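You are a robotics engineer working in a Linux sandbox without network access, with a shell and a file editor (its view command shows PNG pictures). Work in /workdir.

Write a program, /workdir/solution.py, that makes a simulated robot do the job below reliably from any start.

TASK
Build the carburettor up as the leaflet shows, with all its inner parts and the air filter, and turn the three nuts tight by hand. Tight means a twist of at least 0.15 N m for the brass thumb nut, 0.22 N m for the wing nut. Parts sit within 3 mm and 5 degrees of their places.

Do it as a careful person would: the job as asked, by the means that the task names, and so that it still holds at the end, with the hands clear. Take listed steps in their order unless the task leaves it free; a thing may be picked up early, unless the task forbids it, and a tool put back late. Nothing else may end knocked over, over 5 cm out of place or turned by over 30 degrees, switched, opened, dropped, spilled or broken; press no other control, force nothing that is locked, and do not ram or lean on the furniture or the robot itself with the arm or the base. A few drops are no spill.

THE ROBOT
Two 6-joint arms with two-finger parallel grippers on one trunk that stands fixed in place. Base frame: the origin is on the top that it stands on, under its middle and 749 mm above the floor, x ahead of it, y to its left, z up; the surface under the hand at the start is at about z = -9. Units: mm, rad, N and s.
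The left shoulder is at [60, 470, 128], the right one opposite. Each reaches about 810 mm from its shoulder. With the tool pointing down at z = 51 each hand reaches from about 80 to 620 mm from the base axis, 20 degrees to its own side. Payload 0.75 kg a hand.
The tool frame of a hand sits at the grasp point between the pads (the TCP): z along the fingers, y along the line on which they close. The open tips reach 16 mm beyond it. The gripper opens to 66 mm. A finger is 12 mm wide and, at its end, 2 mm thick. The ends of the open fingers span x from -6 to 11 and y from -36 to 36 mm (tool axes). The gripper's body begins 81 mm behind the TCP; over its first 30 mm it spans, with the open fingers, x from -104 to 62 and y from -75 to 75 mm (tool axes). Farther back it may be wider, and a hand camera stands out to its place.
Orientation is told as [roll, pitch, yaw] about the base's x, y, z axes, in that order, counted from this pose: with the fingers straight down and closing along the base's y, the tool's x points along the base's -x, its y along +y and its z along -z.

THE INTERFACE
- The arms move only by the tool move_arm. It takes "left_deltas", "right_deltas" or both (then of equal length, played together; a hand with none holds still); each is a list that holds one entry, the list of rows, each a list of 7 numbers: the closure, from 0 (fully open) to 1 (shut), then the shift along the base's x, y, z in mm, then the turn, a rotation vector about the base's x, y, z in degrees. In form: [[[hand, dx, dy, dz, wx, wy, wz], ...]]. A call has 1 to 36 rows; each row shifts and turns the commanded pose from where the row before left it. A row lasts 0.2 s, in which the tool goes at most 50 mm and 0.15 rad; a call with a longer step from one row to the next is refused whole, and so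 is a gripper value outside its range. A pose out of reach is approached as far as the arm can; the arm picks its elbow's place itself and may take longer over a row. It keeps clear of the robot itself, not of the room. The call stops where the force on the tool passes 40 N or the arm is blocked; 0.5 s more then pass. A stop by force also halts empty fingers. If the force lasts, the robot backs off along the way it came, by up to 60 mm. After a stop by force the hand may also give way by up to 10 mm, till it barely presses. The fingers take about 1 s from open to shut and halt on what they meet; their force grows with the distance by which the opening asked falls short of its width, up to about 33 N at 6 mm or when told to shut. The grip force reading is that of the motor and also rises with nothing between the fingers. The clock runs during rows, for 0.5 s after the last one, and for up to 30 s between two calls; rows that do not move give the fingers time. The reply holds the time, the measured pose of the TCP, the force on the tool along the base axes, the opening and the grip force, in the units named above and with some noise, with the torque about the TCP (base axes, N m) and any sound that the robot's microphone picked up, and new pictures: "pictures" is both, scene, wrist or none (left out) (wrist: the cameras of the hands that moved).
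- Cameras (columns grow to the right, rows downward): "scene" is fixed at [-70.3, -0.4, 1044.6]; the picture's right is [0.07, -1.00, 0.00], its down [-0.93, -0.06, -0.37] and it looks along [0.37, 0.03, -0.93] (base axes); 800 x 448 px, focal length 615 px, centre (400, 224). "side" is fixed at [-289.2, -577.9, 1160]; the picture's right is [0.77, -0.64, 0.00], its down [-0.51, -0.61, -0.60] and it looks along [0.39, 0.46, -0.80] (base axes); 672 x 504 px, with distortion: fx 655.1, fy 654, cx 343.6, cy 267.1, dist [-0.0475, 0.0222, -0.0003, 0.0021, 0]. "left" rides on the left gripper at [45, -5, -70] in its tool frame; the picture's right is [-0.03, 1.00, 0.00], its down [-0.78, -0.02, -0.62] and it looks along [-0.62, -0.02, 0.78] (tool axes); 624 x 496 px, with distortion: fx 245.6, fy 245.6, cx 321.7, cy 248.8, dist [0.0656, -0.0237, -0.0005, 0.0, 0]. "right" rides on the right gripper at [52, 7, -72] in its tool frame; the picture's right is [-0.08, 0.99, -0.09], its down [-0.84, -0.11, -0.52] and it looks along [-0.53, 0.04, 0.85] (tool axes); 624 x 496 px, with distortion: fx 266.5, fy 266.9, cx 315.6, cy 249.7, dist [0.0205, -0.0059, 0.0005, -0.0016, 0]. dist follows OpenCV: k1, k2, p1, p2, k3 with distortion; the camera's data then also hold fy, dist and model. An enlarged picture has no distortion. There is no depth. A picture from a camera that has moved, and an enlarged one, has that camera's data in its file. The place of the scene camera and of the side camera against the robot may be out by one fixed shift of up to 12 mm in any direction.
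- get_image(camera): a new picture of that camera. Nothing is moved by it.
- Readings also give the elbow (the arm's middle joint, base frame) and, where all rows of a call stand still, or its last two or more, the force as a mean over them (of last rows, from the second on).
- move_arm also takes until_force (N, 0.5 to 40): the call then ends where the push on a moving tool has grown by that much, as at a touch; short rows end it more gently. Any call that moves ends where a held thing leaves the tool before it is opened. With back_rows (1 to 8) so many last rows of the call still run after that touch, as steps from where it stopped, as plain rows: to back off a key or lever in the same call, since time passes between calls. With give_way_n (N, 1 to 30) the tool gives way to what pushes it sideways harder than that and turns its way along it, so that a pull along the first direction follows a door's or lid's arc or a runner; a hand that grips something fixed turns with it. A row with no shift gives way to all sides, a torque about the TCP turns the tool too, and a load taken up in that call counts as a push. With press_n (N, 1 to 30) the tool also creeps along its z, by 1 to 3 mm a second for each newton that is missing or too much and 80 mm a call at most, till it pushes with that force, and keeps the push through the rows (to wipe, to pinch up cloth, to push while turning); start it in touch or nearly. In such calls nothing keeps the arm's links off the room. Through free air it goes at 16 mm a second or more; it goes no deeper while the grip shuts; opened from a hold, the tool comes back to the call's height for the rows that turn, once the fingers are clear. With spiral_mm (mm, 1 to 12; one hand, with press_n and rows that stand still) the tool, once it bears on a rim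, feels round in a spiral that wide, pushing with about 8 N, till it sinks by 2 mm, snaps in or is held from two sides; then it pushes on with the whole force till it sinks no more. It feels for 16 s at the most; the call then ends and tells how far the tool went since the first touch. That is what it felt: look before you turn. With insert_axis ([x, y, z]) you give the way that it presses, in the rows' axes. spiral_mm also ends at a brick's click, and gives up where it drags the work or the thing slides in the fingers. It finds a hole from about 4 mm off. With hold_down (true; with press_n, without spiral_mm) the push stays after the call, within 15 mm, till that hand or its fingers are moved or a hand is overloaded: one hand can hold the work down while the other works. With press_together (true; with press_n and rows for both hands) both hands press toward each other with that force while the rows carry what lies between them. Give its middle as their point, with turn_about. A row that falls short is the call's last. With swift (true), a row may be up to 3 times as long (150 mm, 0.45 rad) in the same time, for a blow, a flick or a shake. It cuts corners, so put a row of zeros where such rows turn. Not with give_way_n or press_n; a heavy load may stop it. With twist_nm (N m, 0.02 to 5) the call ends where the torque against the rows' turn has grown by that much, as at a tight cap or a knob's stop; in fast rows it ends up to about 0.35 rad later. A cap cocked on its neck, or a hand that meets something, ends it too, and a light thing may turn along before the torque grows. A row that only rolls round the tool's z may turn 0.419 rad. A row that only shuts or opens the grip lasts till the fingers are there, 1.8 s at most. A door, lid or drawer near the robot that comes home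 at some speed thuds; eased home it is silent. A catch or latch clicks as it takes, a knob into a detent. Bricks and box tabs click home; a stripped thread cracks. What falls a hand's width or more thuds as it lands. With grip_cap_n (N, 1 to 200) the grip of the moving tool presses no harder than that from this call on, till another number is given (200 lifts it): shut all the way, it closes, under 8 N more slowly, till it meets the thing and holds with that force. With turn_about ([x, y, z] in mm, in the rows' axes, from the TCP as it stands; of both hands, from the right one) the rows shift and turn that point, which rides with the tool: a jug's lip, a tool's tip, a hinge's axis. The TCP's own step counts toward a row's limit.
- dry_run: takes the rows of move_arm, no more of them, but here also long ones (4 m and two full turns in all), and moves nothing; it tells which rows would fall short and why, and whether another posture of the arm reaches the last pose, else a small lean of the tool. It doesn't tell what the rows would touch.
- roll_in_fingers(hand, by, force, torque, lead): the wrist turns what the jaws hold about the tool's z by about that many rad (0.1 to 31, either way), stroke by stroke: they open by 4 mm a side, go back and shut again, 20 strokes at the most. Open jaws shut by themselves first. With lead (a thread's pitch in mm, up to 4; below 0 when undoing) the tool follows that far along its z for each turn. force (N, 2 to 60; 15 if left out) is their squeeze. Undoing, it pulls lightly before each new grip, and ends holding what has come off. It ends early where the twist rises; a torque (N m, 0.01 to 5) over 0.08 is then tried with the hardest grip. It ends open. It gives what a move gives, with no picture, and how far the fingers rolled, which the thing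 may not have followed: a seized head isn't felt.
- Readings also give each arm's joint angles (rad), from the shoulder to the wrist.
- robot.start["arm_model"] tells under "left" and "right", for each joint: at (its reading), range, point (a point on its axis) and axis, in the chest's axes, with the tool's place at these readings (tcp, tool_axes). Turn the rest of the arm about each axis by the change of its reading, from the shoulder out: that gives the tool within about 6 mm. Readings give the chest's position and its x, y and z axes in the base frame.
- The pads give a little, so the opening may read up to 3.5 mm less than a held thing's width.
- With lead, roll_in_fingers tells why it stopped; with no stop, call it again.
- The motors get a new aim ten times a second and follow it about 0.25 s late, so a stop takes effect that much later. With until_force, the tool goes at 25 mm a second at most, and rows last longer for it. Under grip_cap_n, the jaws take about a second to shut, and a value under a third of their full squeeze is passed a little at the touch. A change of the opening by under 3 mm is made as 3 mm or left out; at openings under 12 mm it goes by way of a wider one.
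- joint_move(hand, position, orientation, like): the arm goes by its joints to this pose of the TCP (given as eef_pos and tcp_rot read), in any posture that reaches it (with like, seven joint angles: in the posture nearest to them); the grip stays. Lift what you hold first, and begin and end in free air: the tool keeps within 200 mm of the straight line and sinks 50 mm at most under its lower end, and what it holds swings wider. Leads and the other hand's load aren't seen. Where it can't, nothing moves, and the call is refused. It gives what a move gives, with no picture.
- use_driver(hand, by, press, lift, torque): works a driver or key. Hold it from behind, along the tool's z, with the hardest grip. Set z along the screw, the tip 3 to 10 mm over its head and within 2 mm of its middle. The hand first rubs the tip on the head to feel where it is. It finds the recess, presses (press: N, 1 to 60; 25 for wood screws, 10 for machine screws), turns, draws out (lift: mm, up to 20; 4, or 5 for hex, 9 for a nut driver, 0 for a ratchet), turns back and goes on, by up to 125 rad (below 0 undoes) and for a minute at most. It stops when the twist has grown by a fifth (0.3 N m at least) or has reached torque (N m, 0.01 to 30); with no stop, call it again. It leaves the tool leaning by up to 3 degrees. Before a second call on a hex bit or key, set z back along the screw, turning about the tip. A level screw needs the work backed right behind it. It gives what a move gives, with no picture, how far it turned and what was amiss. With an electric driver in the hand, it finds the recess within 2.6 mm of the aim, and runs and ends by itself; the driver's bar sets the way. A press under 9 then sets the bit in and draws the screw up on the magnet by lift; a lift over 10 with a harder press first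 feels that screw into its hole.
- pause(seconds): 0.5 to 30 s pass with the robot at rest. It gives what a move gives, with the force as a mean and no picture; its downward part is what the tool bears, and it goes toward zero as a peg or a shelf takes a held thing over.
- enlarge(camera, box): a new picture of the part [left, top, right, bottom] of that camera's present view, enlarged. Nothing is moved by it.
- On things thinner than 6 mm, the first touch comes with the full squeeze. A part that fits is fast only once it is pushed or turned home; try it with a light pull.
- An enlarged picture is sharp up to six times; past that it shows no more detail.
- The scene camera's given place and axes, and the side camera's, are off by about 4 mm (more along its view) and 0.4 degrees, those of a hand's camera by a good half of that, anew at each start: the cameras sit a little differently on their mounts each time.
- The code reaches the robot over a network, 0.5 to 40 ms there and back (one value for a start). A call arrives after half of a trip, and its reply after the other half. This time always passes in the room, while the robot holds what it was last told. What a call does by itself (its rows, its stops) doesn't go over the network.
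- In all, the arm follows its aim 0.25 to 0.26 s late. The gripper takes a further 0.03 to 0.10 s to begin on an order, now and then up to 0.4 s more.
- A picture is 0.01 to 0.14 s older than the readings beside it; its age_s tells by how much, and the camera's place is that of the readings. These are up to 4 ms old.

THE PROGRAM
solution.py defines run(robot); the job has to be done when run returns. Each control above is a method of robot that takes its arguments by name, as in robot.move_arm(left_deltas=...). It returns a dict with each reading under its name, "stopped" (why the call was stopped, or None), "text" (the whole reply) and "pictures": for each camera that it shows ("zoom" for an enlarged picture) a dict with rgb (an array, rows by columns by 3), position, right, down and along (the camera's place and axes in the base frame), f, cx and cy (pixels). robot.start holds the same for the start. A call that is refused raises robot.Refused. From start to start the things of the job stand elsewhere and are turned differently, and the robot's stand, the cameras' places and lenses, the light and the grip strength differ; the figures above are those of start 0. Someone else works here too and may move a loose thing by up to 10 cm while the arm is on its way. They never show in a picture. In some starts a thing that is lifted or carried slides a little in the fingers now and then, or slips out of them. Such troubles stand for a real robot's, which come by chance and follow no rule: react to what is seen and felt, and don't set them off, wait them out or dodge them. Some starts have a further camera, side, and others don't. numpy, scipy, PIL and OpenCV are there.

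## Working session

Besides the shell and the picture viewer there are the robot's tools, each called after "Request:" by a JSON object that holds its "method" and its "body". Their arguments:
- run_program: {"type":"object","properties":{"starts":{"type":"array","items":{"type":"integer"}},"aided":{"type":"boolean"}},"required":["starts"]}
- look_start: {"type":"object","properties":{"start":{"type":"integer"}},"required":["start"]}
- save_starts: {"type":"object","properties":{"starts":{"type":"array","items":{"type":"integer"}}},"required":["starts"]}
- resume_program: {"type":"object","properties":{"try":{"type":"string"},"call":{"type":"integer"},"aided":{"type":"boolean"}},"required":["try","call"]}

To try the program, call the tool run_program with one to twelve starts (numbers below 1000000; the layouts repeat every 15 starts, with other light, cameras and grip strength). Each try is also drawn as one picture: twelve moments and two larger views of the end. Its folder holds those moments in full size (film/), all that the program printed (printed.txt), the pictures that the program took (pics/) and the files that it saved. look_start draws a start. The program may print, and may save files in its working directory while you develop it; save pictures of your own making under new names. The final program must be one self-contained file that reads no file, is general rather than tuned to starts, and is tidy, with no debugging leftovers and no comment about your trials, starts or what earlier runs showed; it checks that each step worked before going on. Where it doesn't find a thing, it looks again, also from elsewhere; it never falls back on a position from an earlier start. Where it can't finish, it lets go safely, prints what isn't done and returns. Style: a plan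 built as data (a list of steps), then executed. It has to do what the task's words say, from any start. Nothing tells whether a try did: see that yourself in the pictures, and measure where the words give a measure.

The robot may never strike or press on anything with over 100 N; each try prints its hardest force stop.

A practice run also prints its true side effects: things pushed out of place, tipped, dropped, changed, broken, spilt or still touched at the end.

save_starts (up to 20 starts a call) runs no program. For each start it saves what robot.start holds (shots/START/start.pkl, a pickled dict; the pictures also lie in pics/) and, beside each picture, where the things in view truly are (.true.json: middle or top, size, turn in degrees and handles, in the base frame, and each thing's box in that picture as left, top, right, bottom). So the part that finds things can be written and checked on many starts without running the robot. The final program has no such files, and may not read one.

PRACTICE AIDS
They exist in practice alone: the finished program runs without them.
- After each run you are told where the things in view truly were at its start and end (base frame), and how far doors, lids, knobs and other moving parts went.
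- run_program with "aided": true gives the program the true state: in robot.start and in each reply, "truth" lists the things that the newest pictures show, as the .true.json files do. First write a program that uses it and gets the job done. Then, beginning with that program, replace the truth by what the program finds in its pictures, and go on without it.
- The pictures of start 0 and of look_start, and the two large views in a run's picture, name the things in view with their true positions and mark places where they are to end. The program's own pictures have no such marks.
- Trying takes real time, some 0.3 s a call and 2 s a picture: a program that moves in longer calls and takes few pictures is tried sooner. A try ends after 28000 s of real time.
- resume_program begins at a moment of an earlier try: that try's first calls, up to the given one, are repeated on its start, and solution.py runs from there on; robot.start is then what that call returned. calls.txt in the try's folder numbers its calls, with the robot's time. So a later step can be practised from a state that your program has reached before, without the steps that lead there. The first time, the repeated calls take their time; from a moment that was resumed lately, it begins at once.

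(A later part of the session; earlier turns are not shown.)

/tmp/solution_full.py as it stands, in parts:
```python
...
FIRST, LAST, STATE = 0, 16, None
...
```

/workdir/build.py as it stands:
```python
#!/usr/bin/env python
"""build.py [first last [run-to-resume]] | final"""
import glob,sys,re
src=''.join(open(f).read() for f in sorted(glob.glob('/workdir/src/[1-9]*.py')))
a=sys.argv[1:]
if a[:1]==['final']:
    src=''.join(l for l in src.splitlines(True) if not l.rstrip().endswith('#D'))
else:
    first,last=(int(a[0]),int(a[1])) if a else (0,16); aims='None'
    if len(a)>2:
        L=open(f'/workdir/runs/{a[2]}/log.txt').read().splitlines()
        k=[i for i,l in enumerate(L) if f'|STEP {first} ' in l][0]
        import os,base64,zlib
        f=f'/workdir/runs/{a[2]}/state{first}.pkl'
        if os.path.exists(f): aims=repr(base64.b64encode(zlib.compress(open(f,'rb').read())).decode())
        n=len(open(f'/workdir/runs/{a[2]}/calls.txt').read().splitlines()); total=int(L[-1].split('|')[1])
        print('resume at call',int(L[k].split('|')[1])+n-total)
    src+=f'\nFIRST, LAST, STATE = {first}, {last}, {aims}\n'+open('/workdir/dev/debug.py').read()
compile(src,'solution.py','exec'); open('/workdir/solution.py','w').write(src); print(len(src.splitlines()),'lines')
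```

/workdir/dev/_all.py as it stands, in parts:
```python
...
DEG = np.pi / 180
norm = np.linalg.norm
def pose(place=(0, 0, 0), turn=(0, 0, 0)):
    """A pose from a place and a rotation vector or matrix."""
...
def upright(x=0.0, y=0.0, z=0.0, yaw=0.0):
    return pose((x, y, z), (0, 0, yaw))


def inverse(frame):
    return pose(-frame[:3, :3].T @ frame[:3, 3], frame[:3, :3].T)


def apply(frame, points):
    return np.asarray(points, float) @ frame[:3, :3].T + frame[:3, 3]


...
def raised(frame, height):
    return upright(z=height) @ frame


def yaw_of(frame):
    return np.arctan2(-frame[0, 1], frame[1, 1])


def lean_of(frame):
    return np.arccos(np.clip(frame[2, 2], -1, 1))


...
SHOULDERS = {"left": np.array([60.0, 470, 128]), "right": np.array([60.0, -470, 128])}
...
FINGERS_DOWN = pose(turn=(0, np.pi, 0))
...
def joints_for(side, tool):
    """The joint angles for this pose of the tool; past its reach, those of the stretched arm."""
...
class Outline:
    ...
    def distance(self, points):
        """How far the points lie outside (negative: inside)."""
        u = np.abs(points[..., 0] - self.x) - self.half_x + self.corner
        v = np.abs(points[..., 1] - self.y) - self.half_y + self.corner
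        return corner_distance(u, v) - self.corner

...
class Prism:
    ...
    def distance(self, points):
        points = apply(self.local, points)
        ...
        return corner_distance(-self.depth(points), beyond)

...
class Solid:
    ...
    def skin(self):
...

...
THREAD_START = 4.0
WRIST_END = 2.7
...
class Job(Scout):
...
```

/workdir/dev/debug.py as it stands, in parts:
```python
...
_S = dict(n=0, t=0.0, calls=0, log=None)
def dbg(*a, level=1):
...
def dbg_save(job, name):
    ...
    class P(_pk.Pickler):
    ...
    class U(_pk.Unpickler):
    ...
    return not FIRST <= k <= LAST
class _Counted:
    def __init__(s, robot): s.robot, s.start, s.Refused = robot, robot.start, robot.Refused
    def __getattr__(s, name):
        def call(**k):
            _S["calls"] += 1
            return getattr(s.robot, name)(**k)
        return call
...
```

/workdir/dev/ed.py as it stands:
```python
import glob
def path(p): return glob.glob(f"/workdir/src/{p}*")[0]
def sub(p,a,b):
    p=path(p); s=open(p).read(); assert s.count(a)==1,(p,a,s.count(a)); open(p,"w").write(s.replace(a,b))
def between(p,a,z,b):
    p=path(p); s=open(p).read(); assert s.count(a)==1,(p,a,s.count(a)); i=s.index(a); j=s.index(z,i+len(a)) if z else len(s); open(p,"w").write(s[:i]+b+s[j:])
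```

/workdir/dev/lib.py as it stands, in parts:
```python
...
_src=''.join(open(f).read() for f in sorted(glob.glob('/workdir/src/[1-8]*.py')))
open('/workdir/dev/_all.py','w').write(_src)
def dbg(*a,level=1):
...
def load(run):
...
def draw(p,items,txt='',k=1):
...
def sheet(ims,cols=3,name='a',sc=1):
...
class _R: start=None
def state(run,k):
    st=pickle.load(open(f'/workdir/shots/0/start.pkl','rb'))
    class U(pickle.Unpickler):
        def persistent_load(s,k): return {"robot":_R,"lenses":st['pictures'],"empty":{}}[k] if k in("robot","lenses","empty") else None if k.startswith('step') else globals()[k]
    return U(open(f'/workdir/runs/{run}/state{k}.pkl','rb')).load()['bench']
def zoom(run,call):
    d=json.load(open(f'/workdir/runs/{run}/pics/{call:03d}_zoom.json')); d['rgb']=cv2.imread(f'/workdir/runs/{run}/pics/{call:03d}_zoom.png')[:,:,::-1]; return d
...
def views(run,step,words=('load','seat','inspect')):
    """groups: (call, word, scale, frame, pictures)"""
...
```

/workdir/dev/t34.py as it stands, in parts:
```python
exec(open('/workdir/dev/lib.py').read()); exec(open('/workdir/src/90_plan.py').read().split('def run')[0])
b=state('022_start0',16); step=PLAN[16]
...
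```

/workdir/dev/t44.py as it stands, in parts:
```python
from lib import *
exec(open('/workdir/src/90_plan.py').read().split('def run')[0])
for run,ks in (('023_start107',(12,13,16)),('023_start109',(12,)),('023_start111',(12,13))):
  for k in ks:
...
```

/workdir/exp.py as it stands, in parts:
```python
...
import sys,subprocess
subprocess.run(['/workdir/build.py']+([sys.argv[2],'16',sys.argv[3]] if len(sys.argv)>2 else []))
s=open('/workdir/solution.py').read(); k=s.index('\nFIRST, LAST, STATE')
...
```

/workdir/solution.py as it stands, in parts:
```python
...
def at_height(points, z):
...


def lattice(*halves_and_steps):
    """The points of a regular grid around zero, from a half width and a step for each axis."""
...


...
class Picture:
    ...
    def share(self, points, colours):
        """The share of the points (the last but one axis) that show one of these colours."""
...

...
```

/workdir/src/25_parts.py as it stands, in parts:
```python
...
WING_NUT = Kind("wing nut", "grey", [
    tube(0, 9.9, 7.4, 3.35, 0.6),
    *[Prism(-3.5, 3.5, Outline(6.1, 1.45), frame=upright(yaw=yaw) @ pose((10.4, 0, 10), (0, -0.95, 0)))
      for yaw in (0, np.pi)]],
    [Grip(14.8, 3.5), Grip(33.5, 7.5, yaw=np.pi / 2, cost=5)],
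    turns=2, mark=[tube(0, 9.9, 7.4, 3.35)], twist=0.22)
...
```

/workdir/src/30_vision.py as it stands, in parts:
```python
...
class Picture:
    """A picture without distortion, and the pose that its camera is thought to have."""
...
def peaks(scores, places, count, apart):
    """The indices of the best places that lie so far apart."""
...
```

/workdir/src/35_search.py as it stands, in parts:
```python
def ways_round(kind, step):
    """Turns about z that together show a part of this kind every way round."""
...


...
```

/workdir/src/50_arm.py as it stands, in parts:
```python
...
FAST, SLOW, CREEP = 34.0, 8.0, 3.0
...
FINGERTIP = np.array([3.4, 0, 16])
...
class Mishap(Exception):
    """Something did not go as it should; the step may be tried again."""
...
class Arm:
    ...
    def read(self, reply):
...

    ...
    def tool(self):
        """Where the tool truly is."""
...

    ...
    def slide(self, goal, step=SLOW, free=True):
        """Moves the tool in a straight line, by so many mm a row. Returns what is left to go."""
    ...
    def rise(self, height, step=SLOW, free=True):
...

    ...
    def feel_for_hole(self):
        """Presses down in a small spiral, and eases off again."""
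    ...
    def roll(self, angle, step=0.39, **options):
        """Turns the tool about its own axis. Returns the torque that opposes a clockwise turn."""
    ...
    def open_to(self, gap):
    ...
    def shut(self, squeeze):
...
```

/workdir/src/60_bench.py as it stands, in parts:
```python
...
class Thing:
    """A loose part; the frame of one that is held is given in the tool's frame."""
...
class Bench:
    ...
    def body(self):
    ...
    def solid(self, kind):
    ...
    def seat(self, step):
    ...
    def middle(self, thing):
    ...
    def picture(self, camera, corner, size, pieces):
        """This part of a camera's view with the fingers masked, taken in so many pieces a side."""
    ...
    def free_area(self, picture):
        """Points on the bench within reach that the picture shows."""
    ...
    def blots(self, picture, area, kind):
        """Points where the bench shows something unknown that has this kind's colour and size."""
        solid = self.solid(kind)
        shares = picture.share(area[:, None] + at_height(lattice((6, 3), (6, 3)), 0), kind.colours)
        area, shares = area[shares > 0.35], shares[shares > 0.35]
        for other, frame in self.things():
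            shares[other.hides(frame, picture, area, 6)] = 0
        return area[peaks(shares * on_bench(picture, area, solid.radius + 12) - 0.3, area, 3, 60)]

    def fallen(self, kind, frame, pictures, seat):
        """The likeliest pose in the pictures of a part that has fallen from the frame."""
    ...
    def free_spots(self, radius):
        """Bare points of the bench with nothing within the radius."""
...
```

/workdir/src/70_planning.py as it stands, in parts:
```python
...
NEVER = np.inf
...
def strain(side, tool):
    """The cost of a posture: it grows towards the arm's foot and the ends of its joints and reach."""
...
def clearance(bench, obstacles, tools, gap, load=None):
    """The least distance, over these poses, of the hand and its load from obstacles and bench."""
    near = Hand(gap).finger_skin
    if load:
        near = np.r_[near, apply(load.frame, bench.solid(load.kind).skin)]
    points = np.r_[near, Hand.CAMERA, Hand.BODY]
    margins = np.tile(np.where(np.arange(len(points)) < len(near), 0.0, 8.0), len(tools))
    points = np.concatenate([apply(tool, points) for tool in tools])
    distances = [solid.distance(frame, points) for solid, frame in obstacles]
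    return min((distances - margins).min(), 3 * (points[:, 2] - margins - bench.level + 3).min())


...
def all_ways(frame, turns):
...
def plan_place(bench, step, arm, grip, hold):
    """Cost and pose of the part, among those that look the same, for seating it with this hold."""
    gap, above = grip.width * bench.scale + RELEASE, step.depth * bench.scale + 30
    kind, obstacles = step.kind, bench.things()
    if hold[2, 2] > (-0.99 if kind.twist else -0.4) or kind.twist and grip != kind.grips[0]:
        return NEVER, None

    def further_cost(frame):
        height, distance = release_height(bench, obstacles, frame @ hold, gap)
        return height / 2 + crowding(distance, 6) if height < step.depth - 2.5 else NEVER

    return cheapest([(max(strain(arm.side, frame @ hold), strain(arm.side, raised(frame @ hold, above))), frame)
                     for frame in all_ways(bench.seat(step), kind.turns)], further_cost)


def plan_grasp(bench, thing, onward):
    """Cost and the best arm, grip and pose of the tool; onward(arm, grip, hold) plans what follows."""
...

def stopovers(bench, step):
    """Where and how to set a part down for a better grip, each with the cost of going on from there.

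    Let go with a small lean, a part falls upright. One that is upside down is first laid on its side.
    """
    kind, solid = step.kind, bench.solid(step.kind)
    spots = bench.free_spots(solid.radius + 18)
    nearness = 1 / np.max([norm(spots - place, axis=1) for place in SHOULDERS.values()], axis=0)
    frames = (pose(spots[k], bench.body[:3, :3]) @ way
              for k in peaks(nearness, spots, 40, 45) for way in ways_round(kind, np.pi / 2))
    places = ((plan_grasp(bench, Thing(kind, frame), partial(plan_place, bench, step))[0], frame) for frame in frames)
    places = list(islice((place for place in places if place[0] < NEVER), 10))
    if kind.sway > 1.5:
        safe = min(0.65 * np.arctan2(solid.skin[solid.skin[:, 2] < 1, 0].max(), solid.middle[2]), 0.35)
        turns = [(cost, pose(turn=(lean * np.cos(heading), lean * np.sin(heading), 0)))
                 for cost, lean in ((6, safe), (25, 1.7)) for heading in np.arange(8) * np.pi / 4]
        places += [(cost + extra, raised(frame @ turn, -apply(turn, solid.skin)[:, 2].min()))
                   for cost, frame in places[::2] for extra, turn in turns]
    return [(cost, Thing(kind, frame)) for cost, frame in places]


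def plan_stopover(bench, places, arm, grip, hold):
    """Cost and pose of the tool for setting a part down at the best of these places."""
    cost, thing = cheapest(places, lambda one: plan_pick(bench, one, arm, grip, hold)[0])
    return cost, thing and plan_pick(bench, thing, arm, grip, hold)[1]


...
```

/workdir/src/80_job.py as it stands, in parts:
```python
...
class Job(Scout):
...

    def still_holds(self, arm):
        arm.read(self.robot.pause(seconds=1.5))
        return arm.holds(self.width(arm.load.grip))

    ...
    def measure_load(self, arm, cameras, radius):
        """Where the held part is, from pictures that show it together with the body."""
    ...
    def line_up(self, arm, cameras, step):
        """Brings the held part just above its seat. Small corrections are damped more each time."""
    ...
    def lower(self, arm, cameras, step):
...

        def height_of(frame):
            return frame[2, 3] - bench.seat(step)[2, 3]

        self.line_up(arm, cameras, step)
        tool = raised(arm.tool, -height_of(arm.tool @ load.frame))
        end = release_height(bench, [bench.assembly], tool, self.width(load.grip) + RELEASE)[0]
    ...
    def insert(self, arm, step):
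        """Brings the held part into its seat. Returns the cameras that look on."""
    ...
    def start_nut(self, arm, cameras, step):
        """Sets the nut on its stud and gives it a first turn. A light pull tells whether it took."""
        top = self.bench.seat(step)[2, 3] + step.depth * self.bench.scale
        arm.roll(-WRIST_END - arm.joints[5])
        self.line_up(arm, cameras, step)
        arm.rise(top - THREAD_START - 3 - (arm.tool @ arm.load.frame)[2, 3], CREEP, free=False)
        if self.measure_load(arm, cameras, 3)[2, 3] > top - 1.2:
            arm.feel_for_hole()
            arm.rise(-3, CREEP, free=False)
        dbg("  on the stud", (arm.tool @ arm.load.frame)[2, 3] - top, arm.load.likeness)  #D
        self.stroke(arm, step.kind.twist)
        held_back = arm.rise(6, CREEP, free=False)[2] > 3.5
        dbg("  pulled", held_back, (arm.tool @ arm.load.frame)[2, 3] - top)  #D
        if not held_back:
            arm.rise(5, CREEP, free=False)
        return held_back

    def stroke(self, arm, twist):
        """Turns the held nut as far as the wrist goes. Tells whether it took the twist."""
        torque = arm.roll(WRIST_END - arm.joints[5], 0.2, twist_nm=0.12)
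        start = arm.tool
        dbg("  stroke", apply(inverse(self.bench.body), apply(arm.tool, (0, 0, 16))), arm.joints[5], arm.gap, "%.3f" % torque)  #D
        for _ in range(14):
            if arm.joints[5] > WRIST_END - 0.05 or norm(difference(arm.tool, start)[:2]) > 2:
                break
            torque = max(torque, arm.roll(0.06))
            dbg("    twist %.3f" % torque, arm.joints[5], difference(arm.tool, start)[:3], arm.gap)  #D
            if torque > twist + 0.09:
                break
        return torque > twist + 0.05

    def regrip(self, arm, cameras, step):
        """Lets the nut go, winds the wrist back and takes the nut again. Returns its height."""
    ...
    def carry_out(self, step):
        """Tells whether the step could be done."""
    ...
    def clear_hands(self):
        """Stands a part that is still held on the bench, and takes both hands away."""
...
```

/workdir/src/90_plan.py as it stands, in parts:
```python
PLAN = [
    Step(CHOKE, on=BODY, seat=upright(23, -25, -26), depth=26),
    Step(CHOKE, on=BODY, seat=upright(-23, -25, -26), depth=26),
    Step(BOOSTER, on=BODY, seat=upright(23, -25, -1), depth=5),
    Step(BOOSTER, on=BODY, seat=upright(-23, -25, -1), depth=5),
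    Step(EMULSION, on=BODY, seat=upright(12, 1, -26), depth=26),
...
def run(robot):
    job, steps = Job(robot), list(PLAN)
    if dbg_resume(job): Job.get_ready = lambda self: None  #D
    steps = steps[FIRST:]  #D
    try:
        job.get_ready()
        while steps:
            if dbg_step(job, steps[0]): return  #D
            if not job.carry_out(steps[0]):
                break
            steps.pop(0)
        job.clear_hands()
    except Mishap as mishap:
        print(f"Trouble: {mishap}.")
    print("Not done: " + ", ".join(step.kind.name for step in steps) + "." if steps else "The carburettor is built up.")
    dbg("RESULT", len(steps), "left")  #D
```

```bash
cd /workdir && cat > /tmp/e3.py <<'EOF'
import sys; sys.path.insert(0,'/workdir/dev')
from ed import *
between('80','''        top = self.bench.seat(step)[2, 3] + step.depth * self.bench.scale
''','''    def stroke(''','''        top = step.depth * self.bench.scale
        arm.roll(-WRIST_END - arm.joints[5])
        self.line_up(arm, cameras, step)
        arm.rise(top - THREAD_START - 3 - self.height(step, arm.tool @ arm.load.frame), CREEP, free=False)
        height = self.height(step, self.measure_load(arm, cameras, 3))
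        if height > top - 1.2:
            arm.feel_for_hole()
            arm.rise(-3, CREEP, free=False)
            height = self.height(step, self.measure_load(arm, cameras, 4))
        dbg("  on the stud", height - top, arm.load.likeness)  #D
        self.stroke(arm, step.kind.twist)
        arm.rise(7, CREEP, free=False)
        took = self.height(step, self.measure_load(arm, cameras, 5)) < min(height + 2, top - 1)
        dbg("  pulled", took, self.height(step, arm.tool @ arm.load.frame) - top, arm.load.likeness)  #D
        if not took:
            arm.rise(5, CREEP, free=False)
        return took

''')
sub('80','''
        def height_of(frame):
            return frame[2, 3] - bench.seat(step)[2, 3]

''','')
s=open(path('80')).read().replace('height_of(','self.height(step, '); open(path('80'),'w').write(s)
sub('80','''    def still_holds(''','''    def height(self, step, frame):
        return frame[2, 3] - self.bench.seat(step)[2, 3]

    def still_holds(''')
sub('90','''            if not job.carry_out(steps[0]):
''','''            if not job.carry_out(steps[0]):
                if DROPS: dbg("FAILED"); job.clear_hands(); job.last_seen = None; steps.pop(0); continue  #D
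''')
s=open('/workdir/build.py').read()
s=s.replace("""src+=f'\\nFIRST, LAST, STATE = {first}, {last}, {aims}\\n'""","""import os; src+=f'\\nFIRST, LAST, STATE, DROPS = {first}, {last}, {aims}, {os.environ.get("DROPS",0)}\\n'""")
open('/workdir/build.py','w').write(s)
s=open('/workdir/dev/debug.py').read()
s=s.replace('class _Counted:','''def dbg_trace(job, step, frame, pictures):
    k = _S["traces"] = _S.get("traces", 0) + 1
    dbg_save(job, f"trace{k}.pkl")
    rows = [(cv2.imencode(".png", p.rgb)[1], p.frame, p.focal, p.centre, cv2.imencode(".png", p.masked)[1]) for p in pictures]
    _pk.dump(([s is step for s in PLAN].index(True), frame, rows), open(f"tracepics{k}.pkl", "wb"))
    dbg("  TRACE", k, f"cpu={_time.process_time():.0f}")
def dbg_drop(job, arm, step, where):
    if not DROPS: return
    k = [s is step for s in PLAN].index(True)
    rng = np.random.default_rng([k, int(abs(job.robot.start["left_eef_pos"][0]) * 10)])
    if k in _S.setdefault("dropped", []) or rng.random() > DROPS or ("lift", "seat")[rng.random() < 0.5] != where: return
    _S["dropped"].append(k)
    small = job.bench.solid(step.kind).radius < 22
    lean = rng.uniform(-1, 1) * (0.7 if small and where == "lift" else 0.12)
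    tip = pose(FINGERTIP)
    goal = pose(np.r_[rng.normal(0, 2, 2), rng.uniform(-5, 15) if where == "seat" else 5]) @ arm.tool @ tip @ pose(turn=(0, lean, 0)) @ inverse(tip)
    if strain(arm.side, goal) < NEVER: arm.slide(goal)
    dbg("DROP", where, lean / DEG)
    arm.open_to(arm.gap + 9); job.robot.pause(seconds=0.5); arm.shut(step.kind.squeeze)
    raise Mishap("dropped for a test")
if DROPS:
    _tighten, _check = Job.tighten, Job.check_seat
    Job.tighten = lambda self, arm, cameras, step: self.regrip(arm, cameras, step)
    Job.check_seat = lambda self, arm, cameras, step: self.bench.seated.append((step.kind, raised(step.seat, 6))) if step.kind.twist else _check(self, arm, cameras, step)
class _Counted:''')
open('/workdir/dev/debug.py','w').write(s)
s=open('/workdir/dev/lib.py').read()
s=s.replace("def state(run,k):","exec(open('/workdir/src/90_plan.py').read().split('def run')[0])\ndef state(run,k,name='state'):").replace("f'/workdir/runs/{run}/state{k}.pkl'","f'/workdir/runs/{run}/{name}{k}.pkl'").replace("    return U(open(","    b=U(open(").replace(".load()['bench']\n",".load()['bench']; b.__dict__.setdefault('failed_grasps',[]); return b\n")
s+='''
def traced(run,k):
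    i,frame,rows=pickle.load(open(f'/workdir/runs/{run}/tracepics{k}.pkl','rb')); P=[]
    for rgb,fr,focal,centre,mask in rows:
        p=Picture(dict(rgb=cv2.imdecode(rgb,1),f=focal[0],fy=focal[1],cx=centre[0]+.5,cy=centre[1]+.5),fr); p.masked=cv2.imdecode(mask,0); P.append(p)
    return state(run,k,'trace'),PLAN[i],frame,P
'''
open('/workdir/dev/lib.py','w').write(s)
EOF
python /tmp/e3.py; cat > dev/t45.py <<'EOF'
from lib import *
# plans for tumbled parts
rng=np.random.default_rng(int(sys.argv[1]))
def rest(b,kind,xy,lean,yaw,spin=0,level=None):
    T=upright(yaw=yaw)@pose(turn=(lean,0,0))@upright(yaw=spin); s=b.solid(kind)
    return pose((*xy,(b.level if level is None else level)-apply(T,s.skin)[:,2].min()))@T
CASES=[(4,85,0),(6,90,0),(7,95,0),(8,90,0),(12,90,0),(13,180,0),(16,130,0),(16,90,.45),(0,90,0),(7,180,0),(2,180,0)]
for k,lean,spin in CASES[int(sys.argv[2])::2]:
  for rep in range(2):
    run=rng.choice(['023_start107','023_start111']); b=state(run,k); step=PLAN[k]
    own=[t for t in b.loose if t.kind is step.kind][0]; b.loose.remove(own)
    sp=b.free_spots(28); xy=sp[np.argsort(norm(sp-own.frame[:3,3],axis=1))[rng.integers(10)]][:2]
    thing=Thing(step.kind,rest(b,step.kind,xy,lean*DEG,rng.uniform(0,6.3),spin)); t0=time.time(); out=[]
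    for hop in range(4):
        b.loose.append(thing); c,plan=plan_grasp(b,thing,partial(plan_place,b,step))
        if plan: out.append(f'DIRECT {c:.1f} {plan[0].side} hand {lean_of(plan[2]@FINGERS_DOWN)/DEG:.0f}'); break
        places=stopovers(b,step); c,plan=plan_grasp(b,thing,partial(plan_stopover,b,places))
        if not plan: out.append('NONE'); break
        b.loose.remove(thing); hold=inverse(thing.frame)@plan[2]; tool=plan_stopover(b,places,plan[0],plan[1],hold)[1]; f=tool@inverse(hold)
        out.append(f'via {c:.1f} {plan[0].side} hand {lean_of(plan[2]@FINGERS_DOWN)/DEG:.0f}>{lean_of(tool@FINGERS_DOWN)/DEG:.0f} part {lean_of(f)/DEG:.0f};')
        thing=Thing(step.kind,upright(*f[:2,3],b.level,yaw_of(f)) if lean_of(f)<1 else rest(b,step.kind,f[:2,3],np.pi/2,np.arctan2(f[0,2],-f[1,2])))
    print(step.kind.name,lean,xy,*out,f'{time.time()-t0:.0f}s',flush=True)
EOF
(timeout 550 python dev/t45.py 0 0 > /tmp/a.txt 2>&1 &  timeout 550 python dev/t45.py 0 1 > /tmp/b.txt 2>&1; wait); cat /tmp/a.txt /tmp/b.txt
```

```text
emulsion tube 85 [190. 270.] DIRECT 5.8 left hand 25 1s
emulsion tube 85 [160. 300.] via 29.4 left hand 7>5 part 97; via 29.3 left hand 6>13 part 97; DIRECT 3.9 left hand 30 40s
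pump plunger 95 [130. 255.] DIRECT 4.3 left hand 35 1s
pump plunger 95 [190. 165.] DIRECT 3.8 left hand 35 1s
thumb nut 90 [ 280. -300.] via 11.0 right hand 38>32 part 20; DIRECT 1.2 right hand 0 67s
thumb nut 90 [ 385. -270.] via 10.3 right hand 38>32 part 20; DIRECT 1.9 right hand 0 53s
wing nut 130 [460. 255.] NONE 23s
wing nut 130 [130. 300.] via 35.2 left hand 22>11 part 97; via 19.2 right hand 30>40 part 20; DIRECT 2.9 left hand 0 63s
choke tube 90 [325. 180.] DIRECT 10.0 left hand 30 1s
choke tube 90 [310. 210.] DIRECT 10.3 left hand 30 0s
booster venturi 180 [340. 270.] NONE 2s
booster venturi 180 [340. 240.] via 35.2 left hand 40>44 part 97; NONE 4s
pump spring 90 [190. 270.] DIRECT 12.7 left hand 38 1s
pump spring 90 [160. 285.] via 38.2 left hand 6>13 part 97; DIRECT 16.0 left hand 33 69s
fuel strainer 90 [115. 285.] DIRECT 3.3 left hand 38 0s
fuel strainer 90 [160. 285.] DIRECT 7.1 left hand 30 1s
thumb nut 180 [ 340. -285.] via 31.3 right hand 40>43 part 97; via 28.9 left hand 2>5 part 97; via 28.5 right hand 6>13 part 97; via 12.8 right hand 33>40 part 20; 179s
thumb nut 180 [ 250. -240.] via 33.7 right hand 40>43 part 97; via 8.7 right hand 38>32 part 20; DIRECT 0.0 left hand 0 88s
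wing nut 90 [460. 255.] NONE 25s
wing nut 90 [130. 300.] NONE 32s
pump plunger 180 [130. 255.] NONE 11s
pump plunger 180 [145. 240.] NONE 12s
```

```bash
cd /workdir && cat > /tmp/e4.py <<'EOF'
import sys; sys.path.insert(0,'/workdir/dev')
from ed import *
between('70','''def stopovers(''','''def plan_stopover(''','''def leaning(solid, frame, angle):
    """Poses in which the solid, set down at the frame, leans by this angle to one side or another."""
    turns = [pose(turn=(angle * np.cos(way), angle * np.sin(way), 0)) for way in np.arange(8) * np.pi / 4]
    return [raised(frame @ turn, -apply(turn, solid.skin)[:, 2].min()) for turn in turns]


def stopovers(bench, step):
    """Where and how to set a part down for a better grip, each with the cost of going on from there.

    Let go with a small lean, a part falls upright. One that can't be turned that far in one go
    is laid on its side, so that it can be taken at a slant from its top.
    """
    kind, solid = step.kind, bench.solid(step.kind)

    def feasible(frames, onward, most):
        places = ((plan_grasp(bench, Thing(kind, frame), onward)[0], frame) for frame in frames)
        return list(islice((place for place in places if place[0] < NEVER), most))

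    spots = bench.free_spots(solid.radius + 18)
    nearness = 1 / np.max([norm(spots - place, axis=1) for place in SHOULDERS.values()], axis=0)
    frames = [pose(spots[k], bench.body[:3, :3]) for k in peaks(nearness, spots, 40, 45)]
    places = feasible((frame @ way for frame in frames for way in ways_round(kind, np.pi / 2)),
                      partial(plan_place, bench, step), 10)
    if kind.sway > 1.5:
        foot = solid.skin[solid.skin[:, 2] < 1, 0].max()
        safe = min(0.65 * np.arctan2(foot, solid.middle[2]), 0.35)
        places += [(cost + 6, way) for cost, frame in places[::2] for way in leaning(solid, frame, safe)]
        places += feasible((way for frame in frames for way in leaning(solid, frame, 1.65)),
                           lambda arm, grip, hold: (20 if hold[2, 2] < -0.6 else NEVER, None), 16)
    return [(cost, Thing(kind, frame)) for cost, frame in places]


''')
sub('70','''    if hold[2, 2] > (-0.99 if kind.twist else -0.4) or kind.twist and grip != kind.grips[0]:
''','''    steepest = (8 if kind.twist else 40 if kind.push else 64) * DEG
    if lean_of(hold @ FINGERS_DOWN) > steepest or kind.twist and grip != kind.grips[0]:
''')
EOF
python /tmp/e4.py; sed -i 's/^CASES=.*/CASES=[(4,85,0),(6,90,0),(7,95,0),(13,180,0),(16,130,0),(4,85,0)]/' dev/t45.py; (timeout 550 python dev/t45.py 0 0 > /tmp/a.txt 2>&1 &  timeout 550 python dev/t45.py 0 1 > /tmp/b.txt 2>&1; wait); cat /tmp/a.txt /tmp/b.txt
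```

```text
emulsion tube 85 [190. 270.] DIRECT 5.8 left hand 25 1s
emulsion tube 85 [160. 300.] NONE 181s
pump plunger 95 [130. 255.] via 9.3 left hand 35>40 part 20; DIRECT 0.8 left hand 10 219s
pump spring 90 [190. 270.] DIRECT 12.7 left hand 38 1s
pump spring 90 [160. 285.] via 28.1 left hand 6>11 part 95; DIRECT 12.8 left hand 38 141s
thumb nut 180 [ 250. -240.] NONE 178s
thumb nut 180 [ 370. -300.] NONE 177s
emulsion tube 85 [310. 285.] DIRECT 4.9 left hand 25 1s
```

```bash
cd /workdir && cat > /tmp/e4.py <<'EOF'
import sys; sys.path.insert(0,'/workdir/dev')
from ed import *
sub('70','for frame in frames for way in leaning(solid, frame, 1.65)','for frame in frames[:5] for way in leaning(solid, frame, 1.68)')
sub('70','hold[2, 2] < -0.6 else','hold[2, 2] < -0.45 else')
sub('70','''    distances = [solid.distance(frame, points) for solid, frame in obstacles]
    return min((distances - margins).min(), 3 * (points[:, 2] - margins - bench.level + 3).min())
''','''    least = 3 * (points[:, 2] - margins - bench.level + 3).min()
    for solid, frame in obstacles if least > -20 else ():
        least = min(least, (solid.distance(frame, points) - margins).min())
    return least
''')
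EOF
python /tmp/e4.py;  (timeout 550 python dev/t45.py 0 0 > /tmp/a.txt 2>&1 &  timeout 550 python dev/t45.py 0 1 > /tmp/b.txt 2>&1; wait); cat /tmp/a.txt /tmp/b.txt
```

```text
emulsion tube 85 [190. 270.] DIRECT 5.8 left hand 25 1s
emulsion tube 85 [160. 300.] via 27.3 left hand 1>12 part 96; DIRECT 4.3 left hand 38 39s
pump plunger 95 [130. 255.] via 9.3 left hand 35>40 part 20; DIRECT 0.8 left hand 10 44s
pump plunger 95 [190. 165.] via 9.8 left hand 35>40 part 20; DIRECT 0.6 right hand 0 41s
wing nut 130 [190. 285.] NONE 32s
wing nut 130 [460. 255.] NONE 30s
pump spring 90 [190. 270.] DIRECT 12.7 left hand 38 1s
pump spring 90 [160. 285.] via 26.2 left hand 6>12 part 96; DIRECT 13.0 left hand 30 89s
thumb nut 180 [ 250. -240.] via 37.6 right hand 40>44 part 96; via 13.3 left hand 40>32 part 20; DIRECT 0.0 left hand 0 156s
thumb nut 180 [ 370. -300.] NONE 83s
emulsion tube 85 [310. 285.] DIRECT 4.9 left hand 25 1s
emulsion tube 85 [130. 270.] via 26.8 left hand 1>12 part 96; DIRECT 4.3 left hand 38 38s
```

```bash
cd /workdir && cat > /tmp/e4.py <<'EOF'
import sys; sys.path.insert(0,'/workdir/dev')
from ed import *
sub('70','[pose(turn=(angle * np.cos(way), angle * np.sin(way), 0)) for way in np.arange(8) * np.pi / 4]','[way @ pose(turn=(angle, 0, 0)) for way in all_ways(pose(), 8)]')
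EOF
python /tmp/e4.py; sed -i 's/^CASES=.*/CASES=[(16,130,0),(4,85,0),(16,130,0)]/' dev/t45.py
cat > dev/t46.py <<'EOF'
from lib import *
# plans of all steps in recorded runs, with the new costs
for run in ('023_start107','023_start111'):
    out=[]
    for k,step in enumerate(PLAN):
        b=state(run,k); known=sorted((t for t in b.loose if t.kind is step.kind),key=attrgetter('likeness'))
        if not known: continue
        c,plan=plan_grasp(b,known[-1],partial(plan_place,b,step))
        out.append(f'{k}:{c:.1f}'+(f'{plan[0].side[0]}{lean_of(plan[2]@FINGERS_DOWN)/DEG:.0f}' if plan else ''))
    print(*out); print(plan and joints_for(plan[0].side,plan[2]))
    print(*re.findall(r'plan [a-z ]* ([\d.inf]+ ?[lr]?)',open(f'/workdir/runs/{run}/log.txt').read()),sep=', ')
EOF
(timeout 550 python dev/t45.py 0 0 > /tmp/a.txt 2>&1 &  timeout 550 python dev/t46.py > /tmp/b.txt 2>&1; wait); cat /tmp/a.txt /tmp/b.txt
```

```text
wing nut 130 [175. 285.] via 40.4 left hand 38>4 part 96; via 14.2 right hand 38>32 part 20; DIRECT 0.8 left hand 0 88s
wing nut 130 [340. 285.] NONE 37s
wing nut 130 [460. 255.] via 41.9 left hand 38>4 part 96; via 15.2 right hand 30>40 part 20; DIRECT 0.7 left hand 0 77s
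wing nut 130 [175. 285.] NONE 45s
0:4.3l1 1:4.4l3 2:0.2l1 3:0.2l1 4:0.8l1 5:0.8l1 6:10.3l1 7:0.7l1 8:1.1l9 9:9.4l1 10:11.0l0 11:2.7r20 12:2.0r1 13:inf 14:0.1l0 15:1.2r28 16:0.7l1
[ 0.09  0.09  0.66  0.    0.8  -0.87]
4.25 l, 4.24 l, 0.16 l, 0.16 l, 0.19 l, 0.69 l, 0.68 l, 10.25 l, 0.63 l, 1.43 l, 0.68 l, 9.37 l, 10.93 l, 2.58 r, 1.94 r, inf, 0.95 r, 0.63 l, 0.00 l, 1.16 r, 0.74 l
0:4.3l3 1:4.2l1 2:0.2l0 3:0.2l1 4:0.7l3 5:0.7l3 6:10.4l3 7:0.7l3 8:0.7l2 9:10.5l1 10:10.7r10 11:0.9r20 12:1.2r1 13:inf 14:0.0l0 15:0.8r20 16:inf
None
4.17 l, 4.16 l, 0.14 l, 0.16 l, 0.70 l, 0.65 l, 10.36 l, 0.70 l, 0.64 l, 10.39 l, 10.69 r, 0.86 r, 1.24 r, inf, 0.01 r, 0.00 l, 0.00 l, 0.00 l, 0.70 r, 2.86 l, 2.87 l
```

```bash
cd /workdir && cat > dev/t47.py <<'EOF'
from lib import *
import lib; lib.VERB=1
ims=[]
if sys.argv[1]=='0':
  b=state('023_start111',16); step=PLAN[16]; t=[t for t in b.loose if t.kind is WING_NUT][0]
  c,plan=plan_grasp(b,t,partial(plan_stopover,b,stopovers(b,step)))
for run,k,at in [(('023_start109',13,(461.96,-179.38,23.34)),('023_start110',10,(277.31,45.84,129.28)))[int(sys.argv[1])]]:
    b=state(run,k); step=PLAN[k]; b.loose=[t for t in b.loose if t.kind is not step.kind]
    P=[v[4][0] for v in views(run,k,('search',))[:2]]
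    t0=time.time(); t=b.fallen(step.kind,upright(*at,yaw_of(b.body)),P,b.seat(step)); print(t.likeness,b.middle(t),lean_of(t.frame)/DEG,time.time()-t0)
    print('blots',[b.blots(p,b.free_area(p),step.kind) for p in P])
    b.loose.append(t); plan_grasp(b,t,partial(plan_place,b,step))
    sheet([draw(p,[(b.solid(step.kind),t.frame)]) for p in P],2,'a'+sys.argv[1])
EOF
(python dev/t47.py 0 > /tmp/a.txt 2>&1 & python dev/t47.py 1 > /tmp/b.txt 2>&1; wait); cat /tmp/a.txt /tmp/b.txt; python -c "
import cv2,numpy as np
cv2.imwrite('v/a.png',np.vstack([cv2.imread('v/a0.png'),cv2.imread('v/a1.png')]))"
```

```text
  plan wing nut 6.446563591510476 left [-1.03  0.07  0.93  0.38  1.16  0.33] tilt 36.98860414397112
  fallen thumb nut 1110 [0.74 0.11 0.55 0.5  0.75 0.36 0.44 0.39 0.49 0.51 0.48 0.48 0.4  0.49 0.46 0.49 0.  ]
0.7458247993775211 [ 437.05 -193.66   12.26] 88.30653375129117 5.0593953132629395
blots [array([[ 437.5 , -192.5 ,    2.63]]), array([[ 435.  , -192.5 ,    2.63]])]
  plan thumb nut inf
  fallen gasket 13569 [0.91 0.91 0.91 0.91 0.91 0.91 0.91 0.91 0.91 0.91 0.91 0.91 0.91 0.91 0.91 0.91 0.26]
0.908970368836618 [277.01  42.88  82.09] 12.505124869522877 40.83243799209595
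blots [array([[370.  ,  12.5 ,   1.32],
       [377.5 ,  85.  ,   1.32],
       [307.5 , 122.5 ,   1.32]]), array([[400.  ,  27.5 ,   1.32],
       [212.5 ,  55.  ,   1.32],
       [197.5 , -15.  ,   1.32]])]
  plan gasket 14.214357077816679 left [-1.17  0.4  -0.1   0.23  1.25  0.45] tilt 12.505124869522877
```

View /workdir/v/a.png

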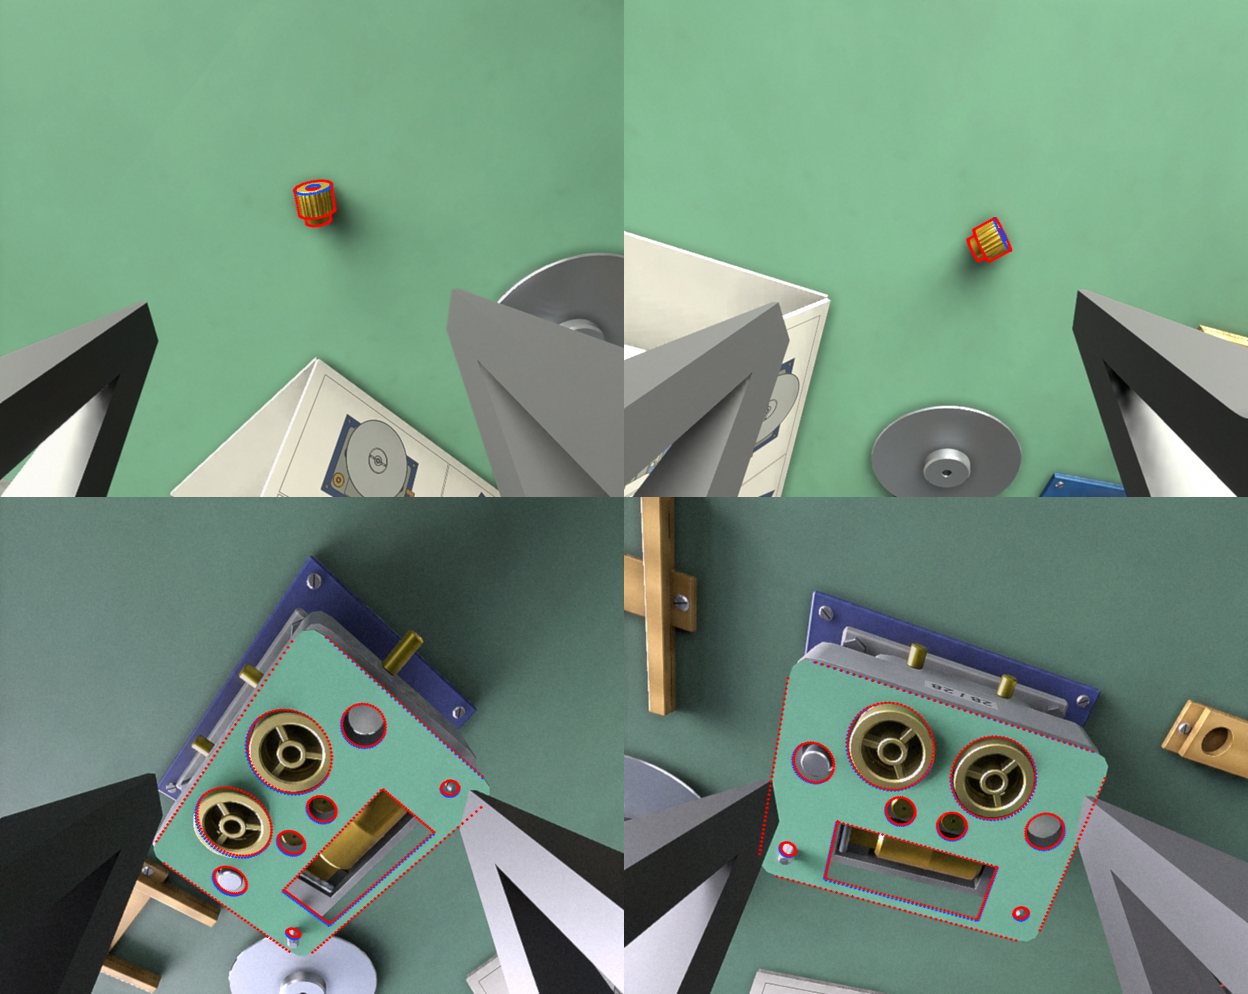

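```bash
cd /workdir && cat > /tmp/e4.py <<'EOF'
import sys; sys.path.insert(0,'/workdir/dev')
from ed import *
sub('60','''        solid = self.solid(kind)
        shares = picture.share(area[:, None] + at_height(lattice((6, 3), (6, 3)), 0), kind.colours)
''','''        solid, patches = self.solid(kind), area[:, None] + at_height(lattice((3, 3), (3, 3)), 0)
        shares = picture.share(patches, kind.colours) - picture.share(patches, "green")
''')
EOF
python /tmp/e4.py; DROPS=0.85 ./build.py 0 16; python -m pyflakes solution.py 2>&1 | head; for k in 8 9 10 11 12 13 14 23 25 27 29; do ls shots/$k/pics 2>/dev/null | grep -c side.png; done | tr '\n' ' '
```

```text
2368 lines
python3.13: No module named pyflakes
1 1 1 1 1 1 1 1 1 1 1 
```

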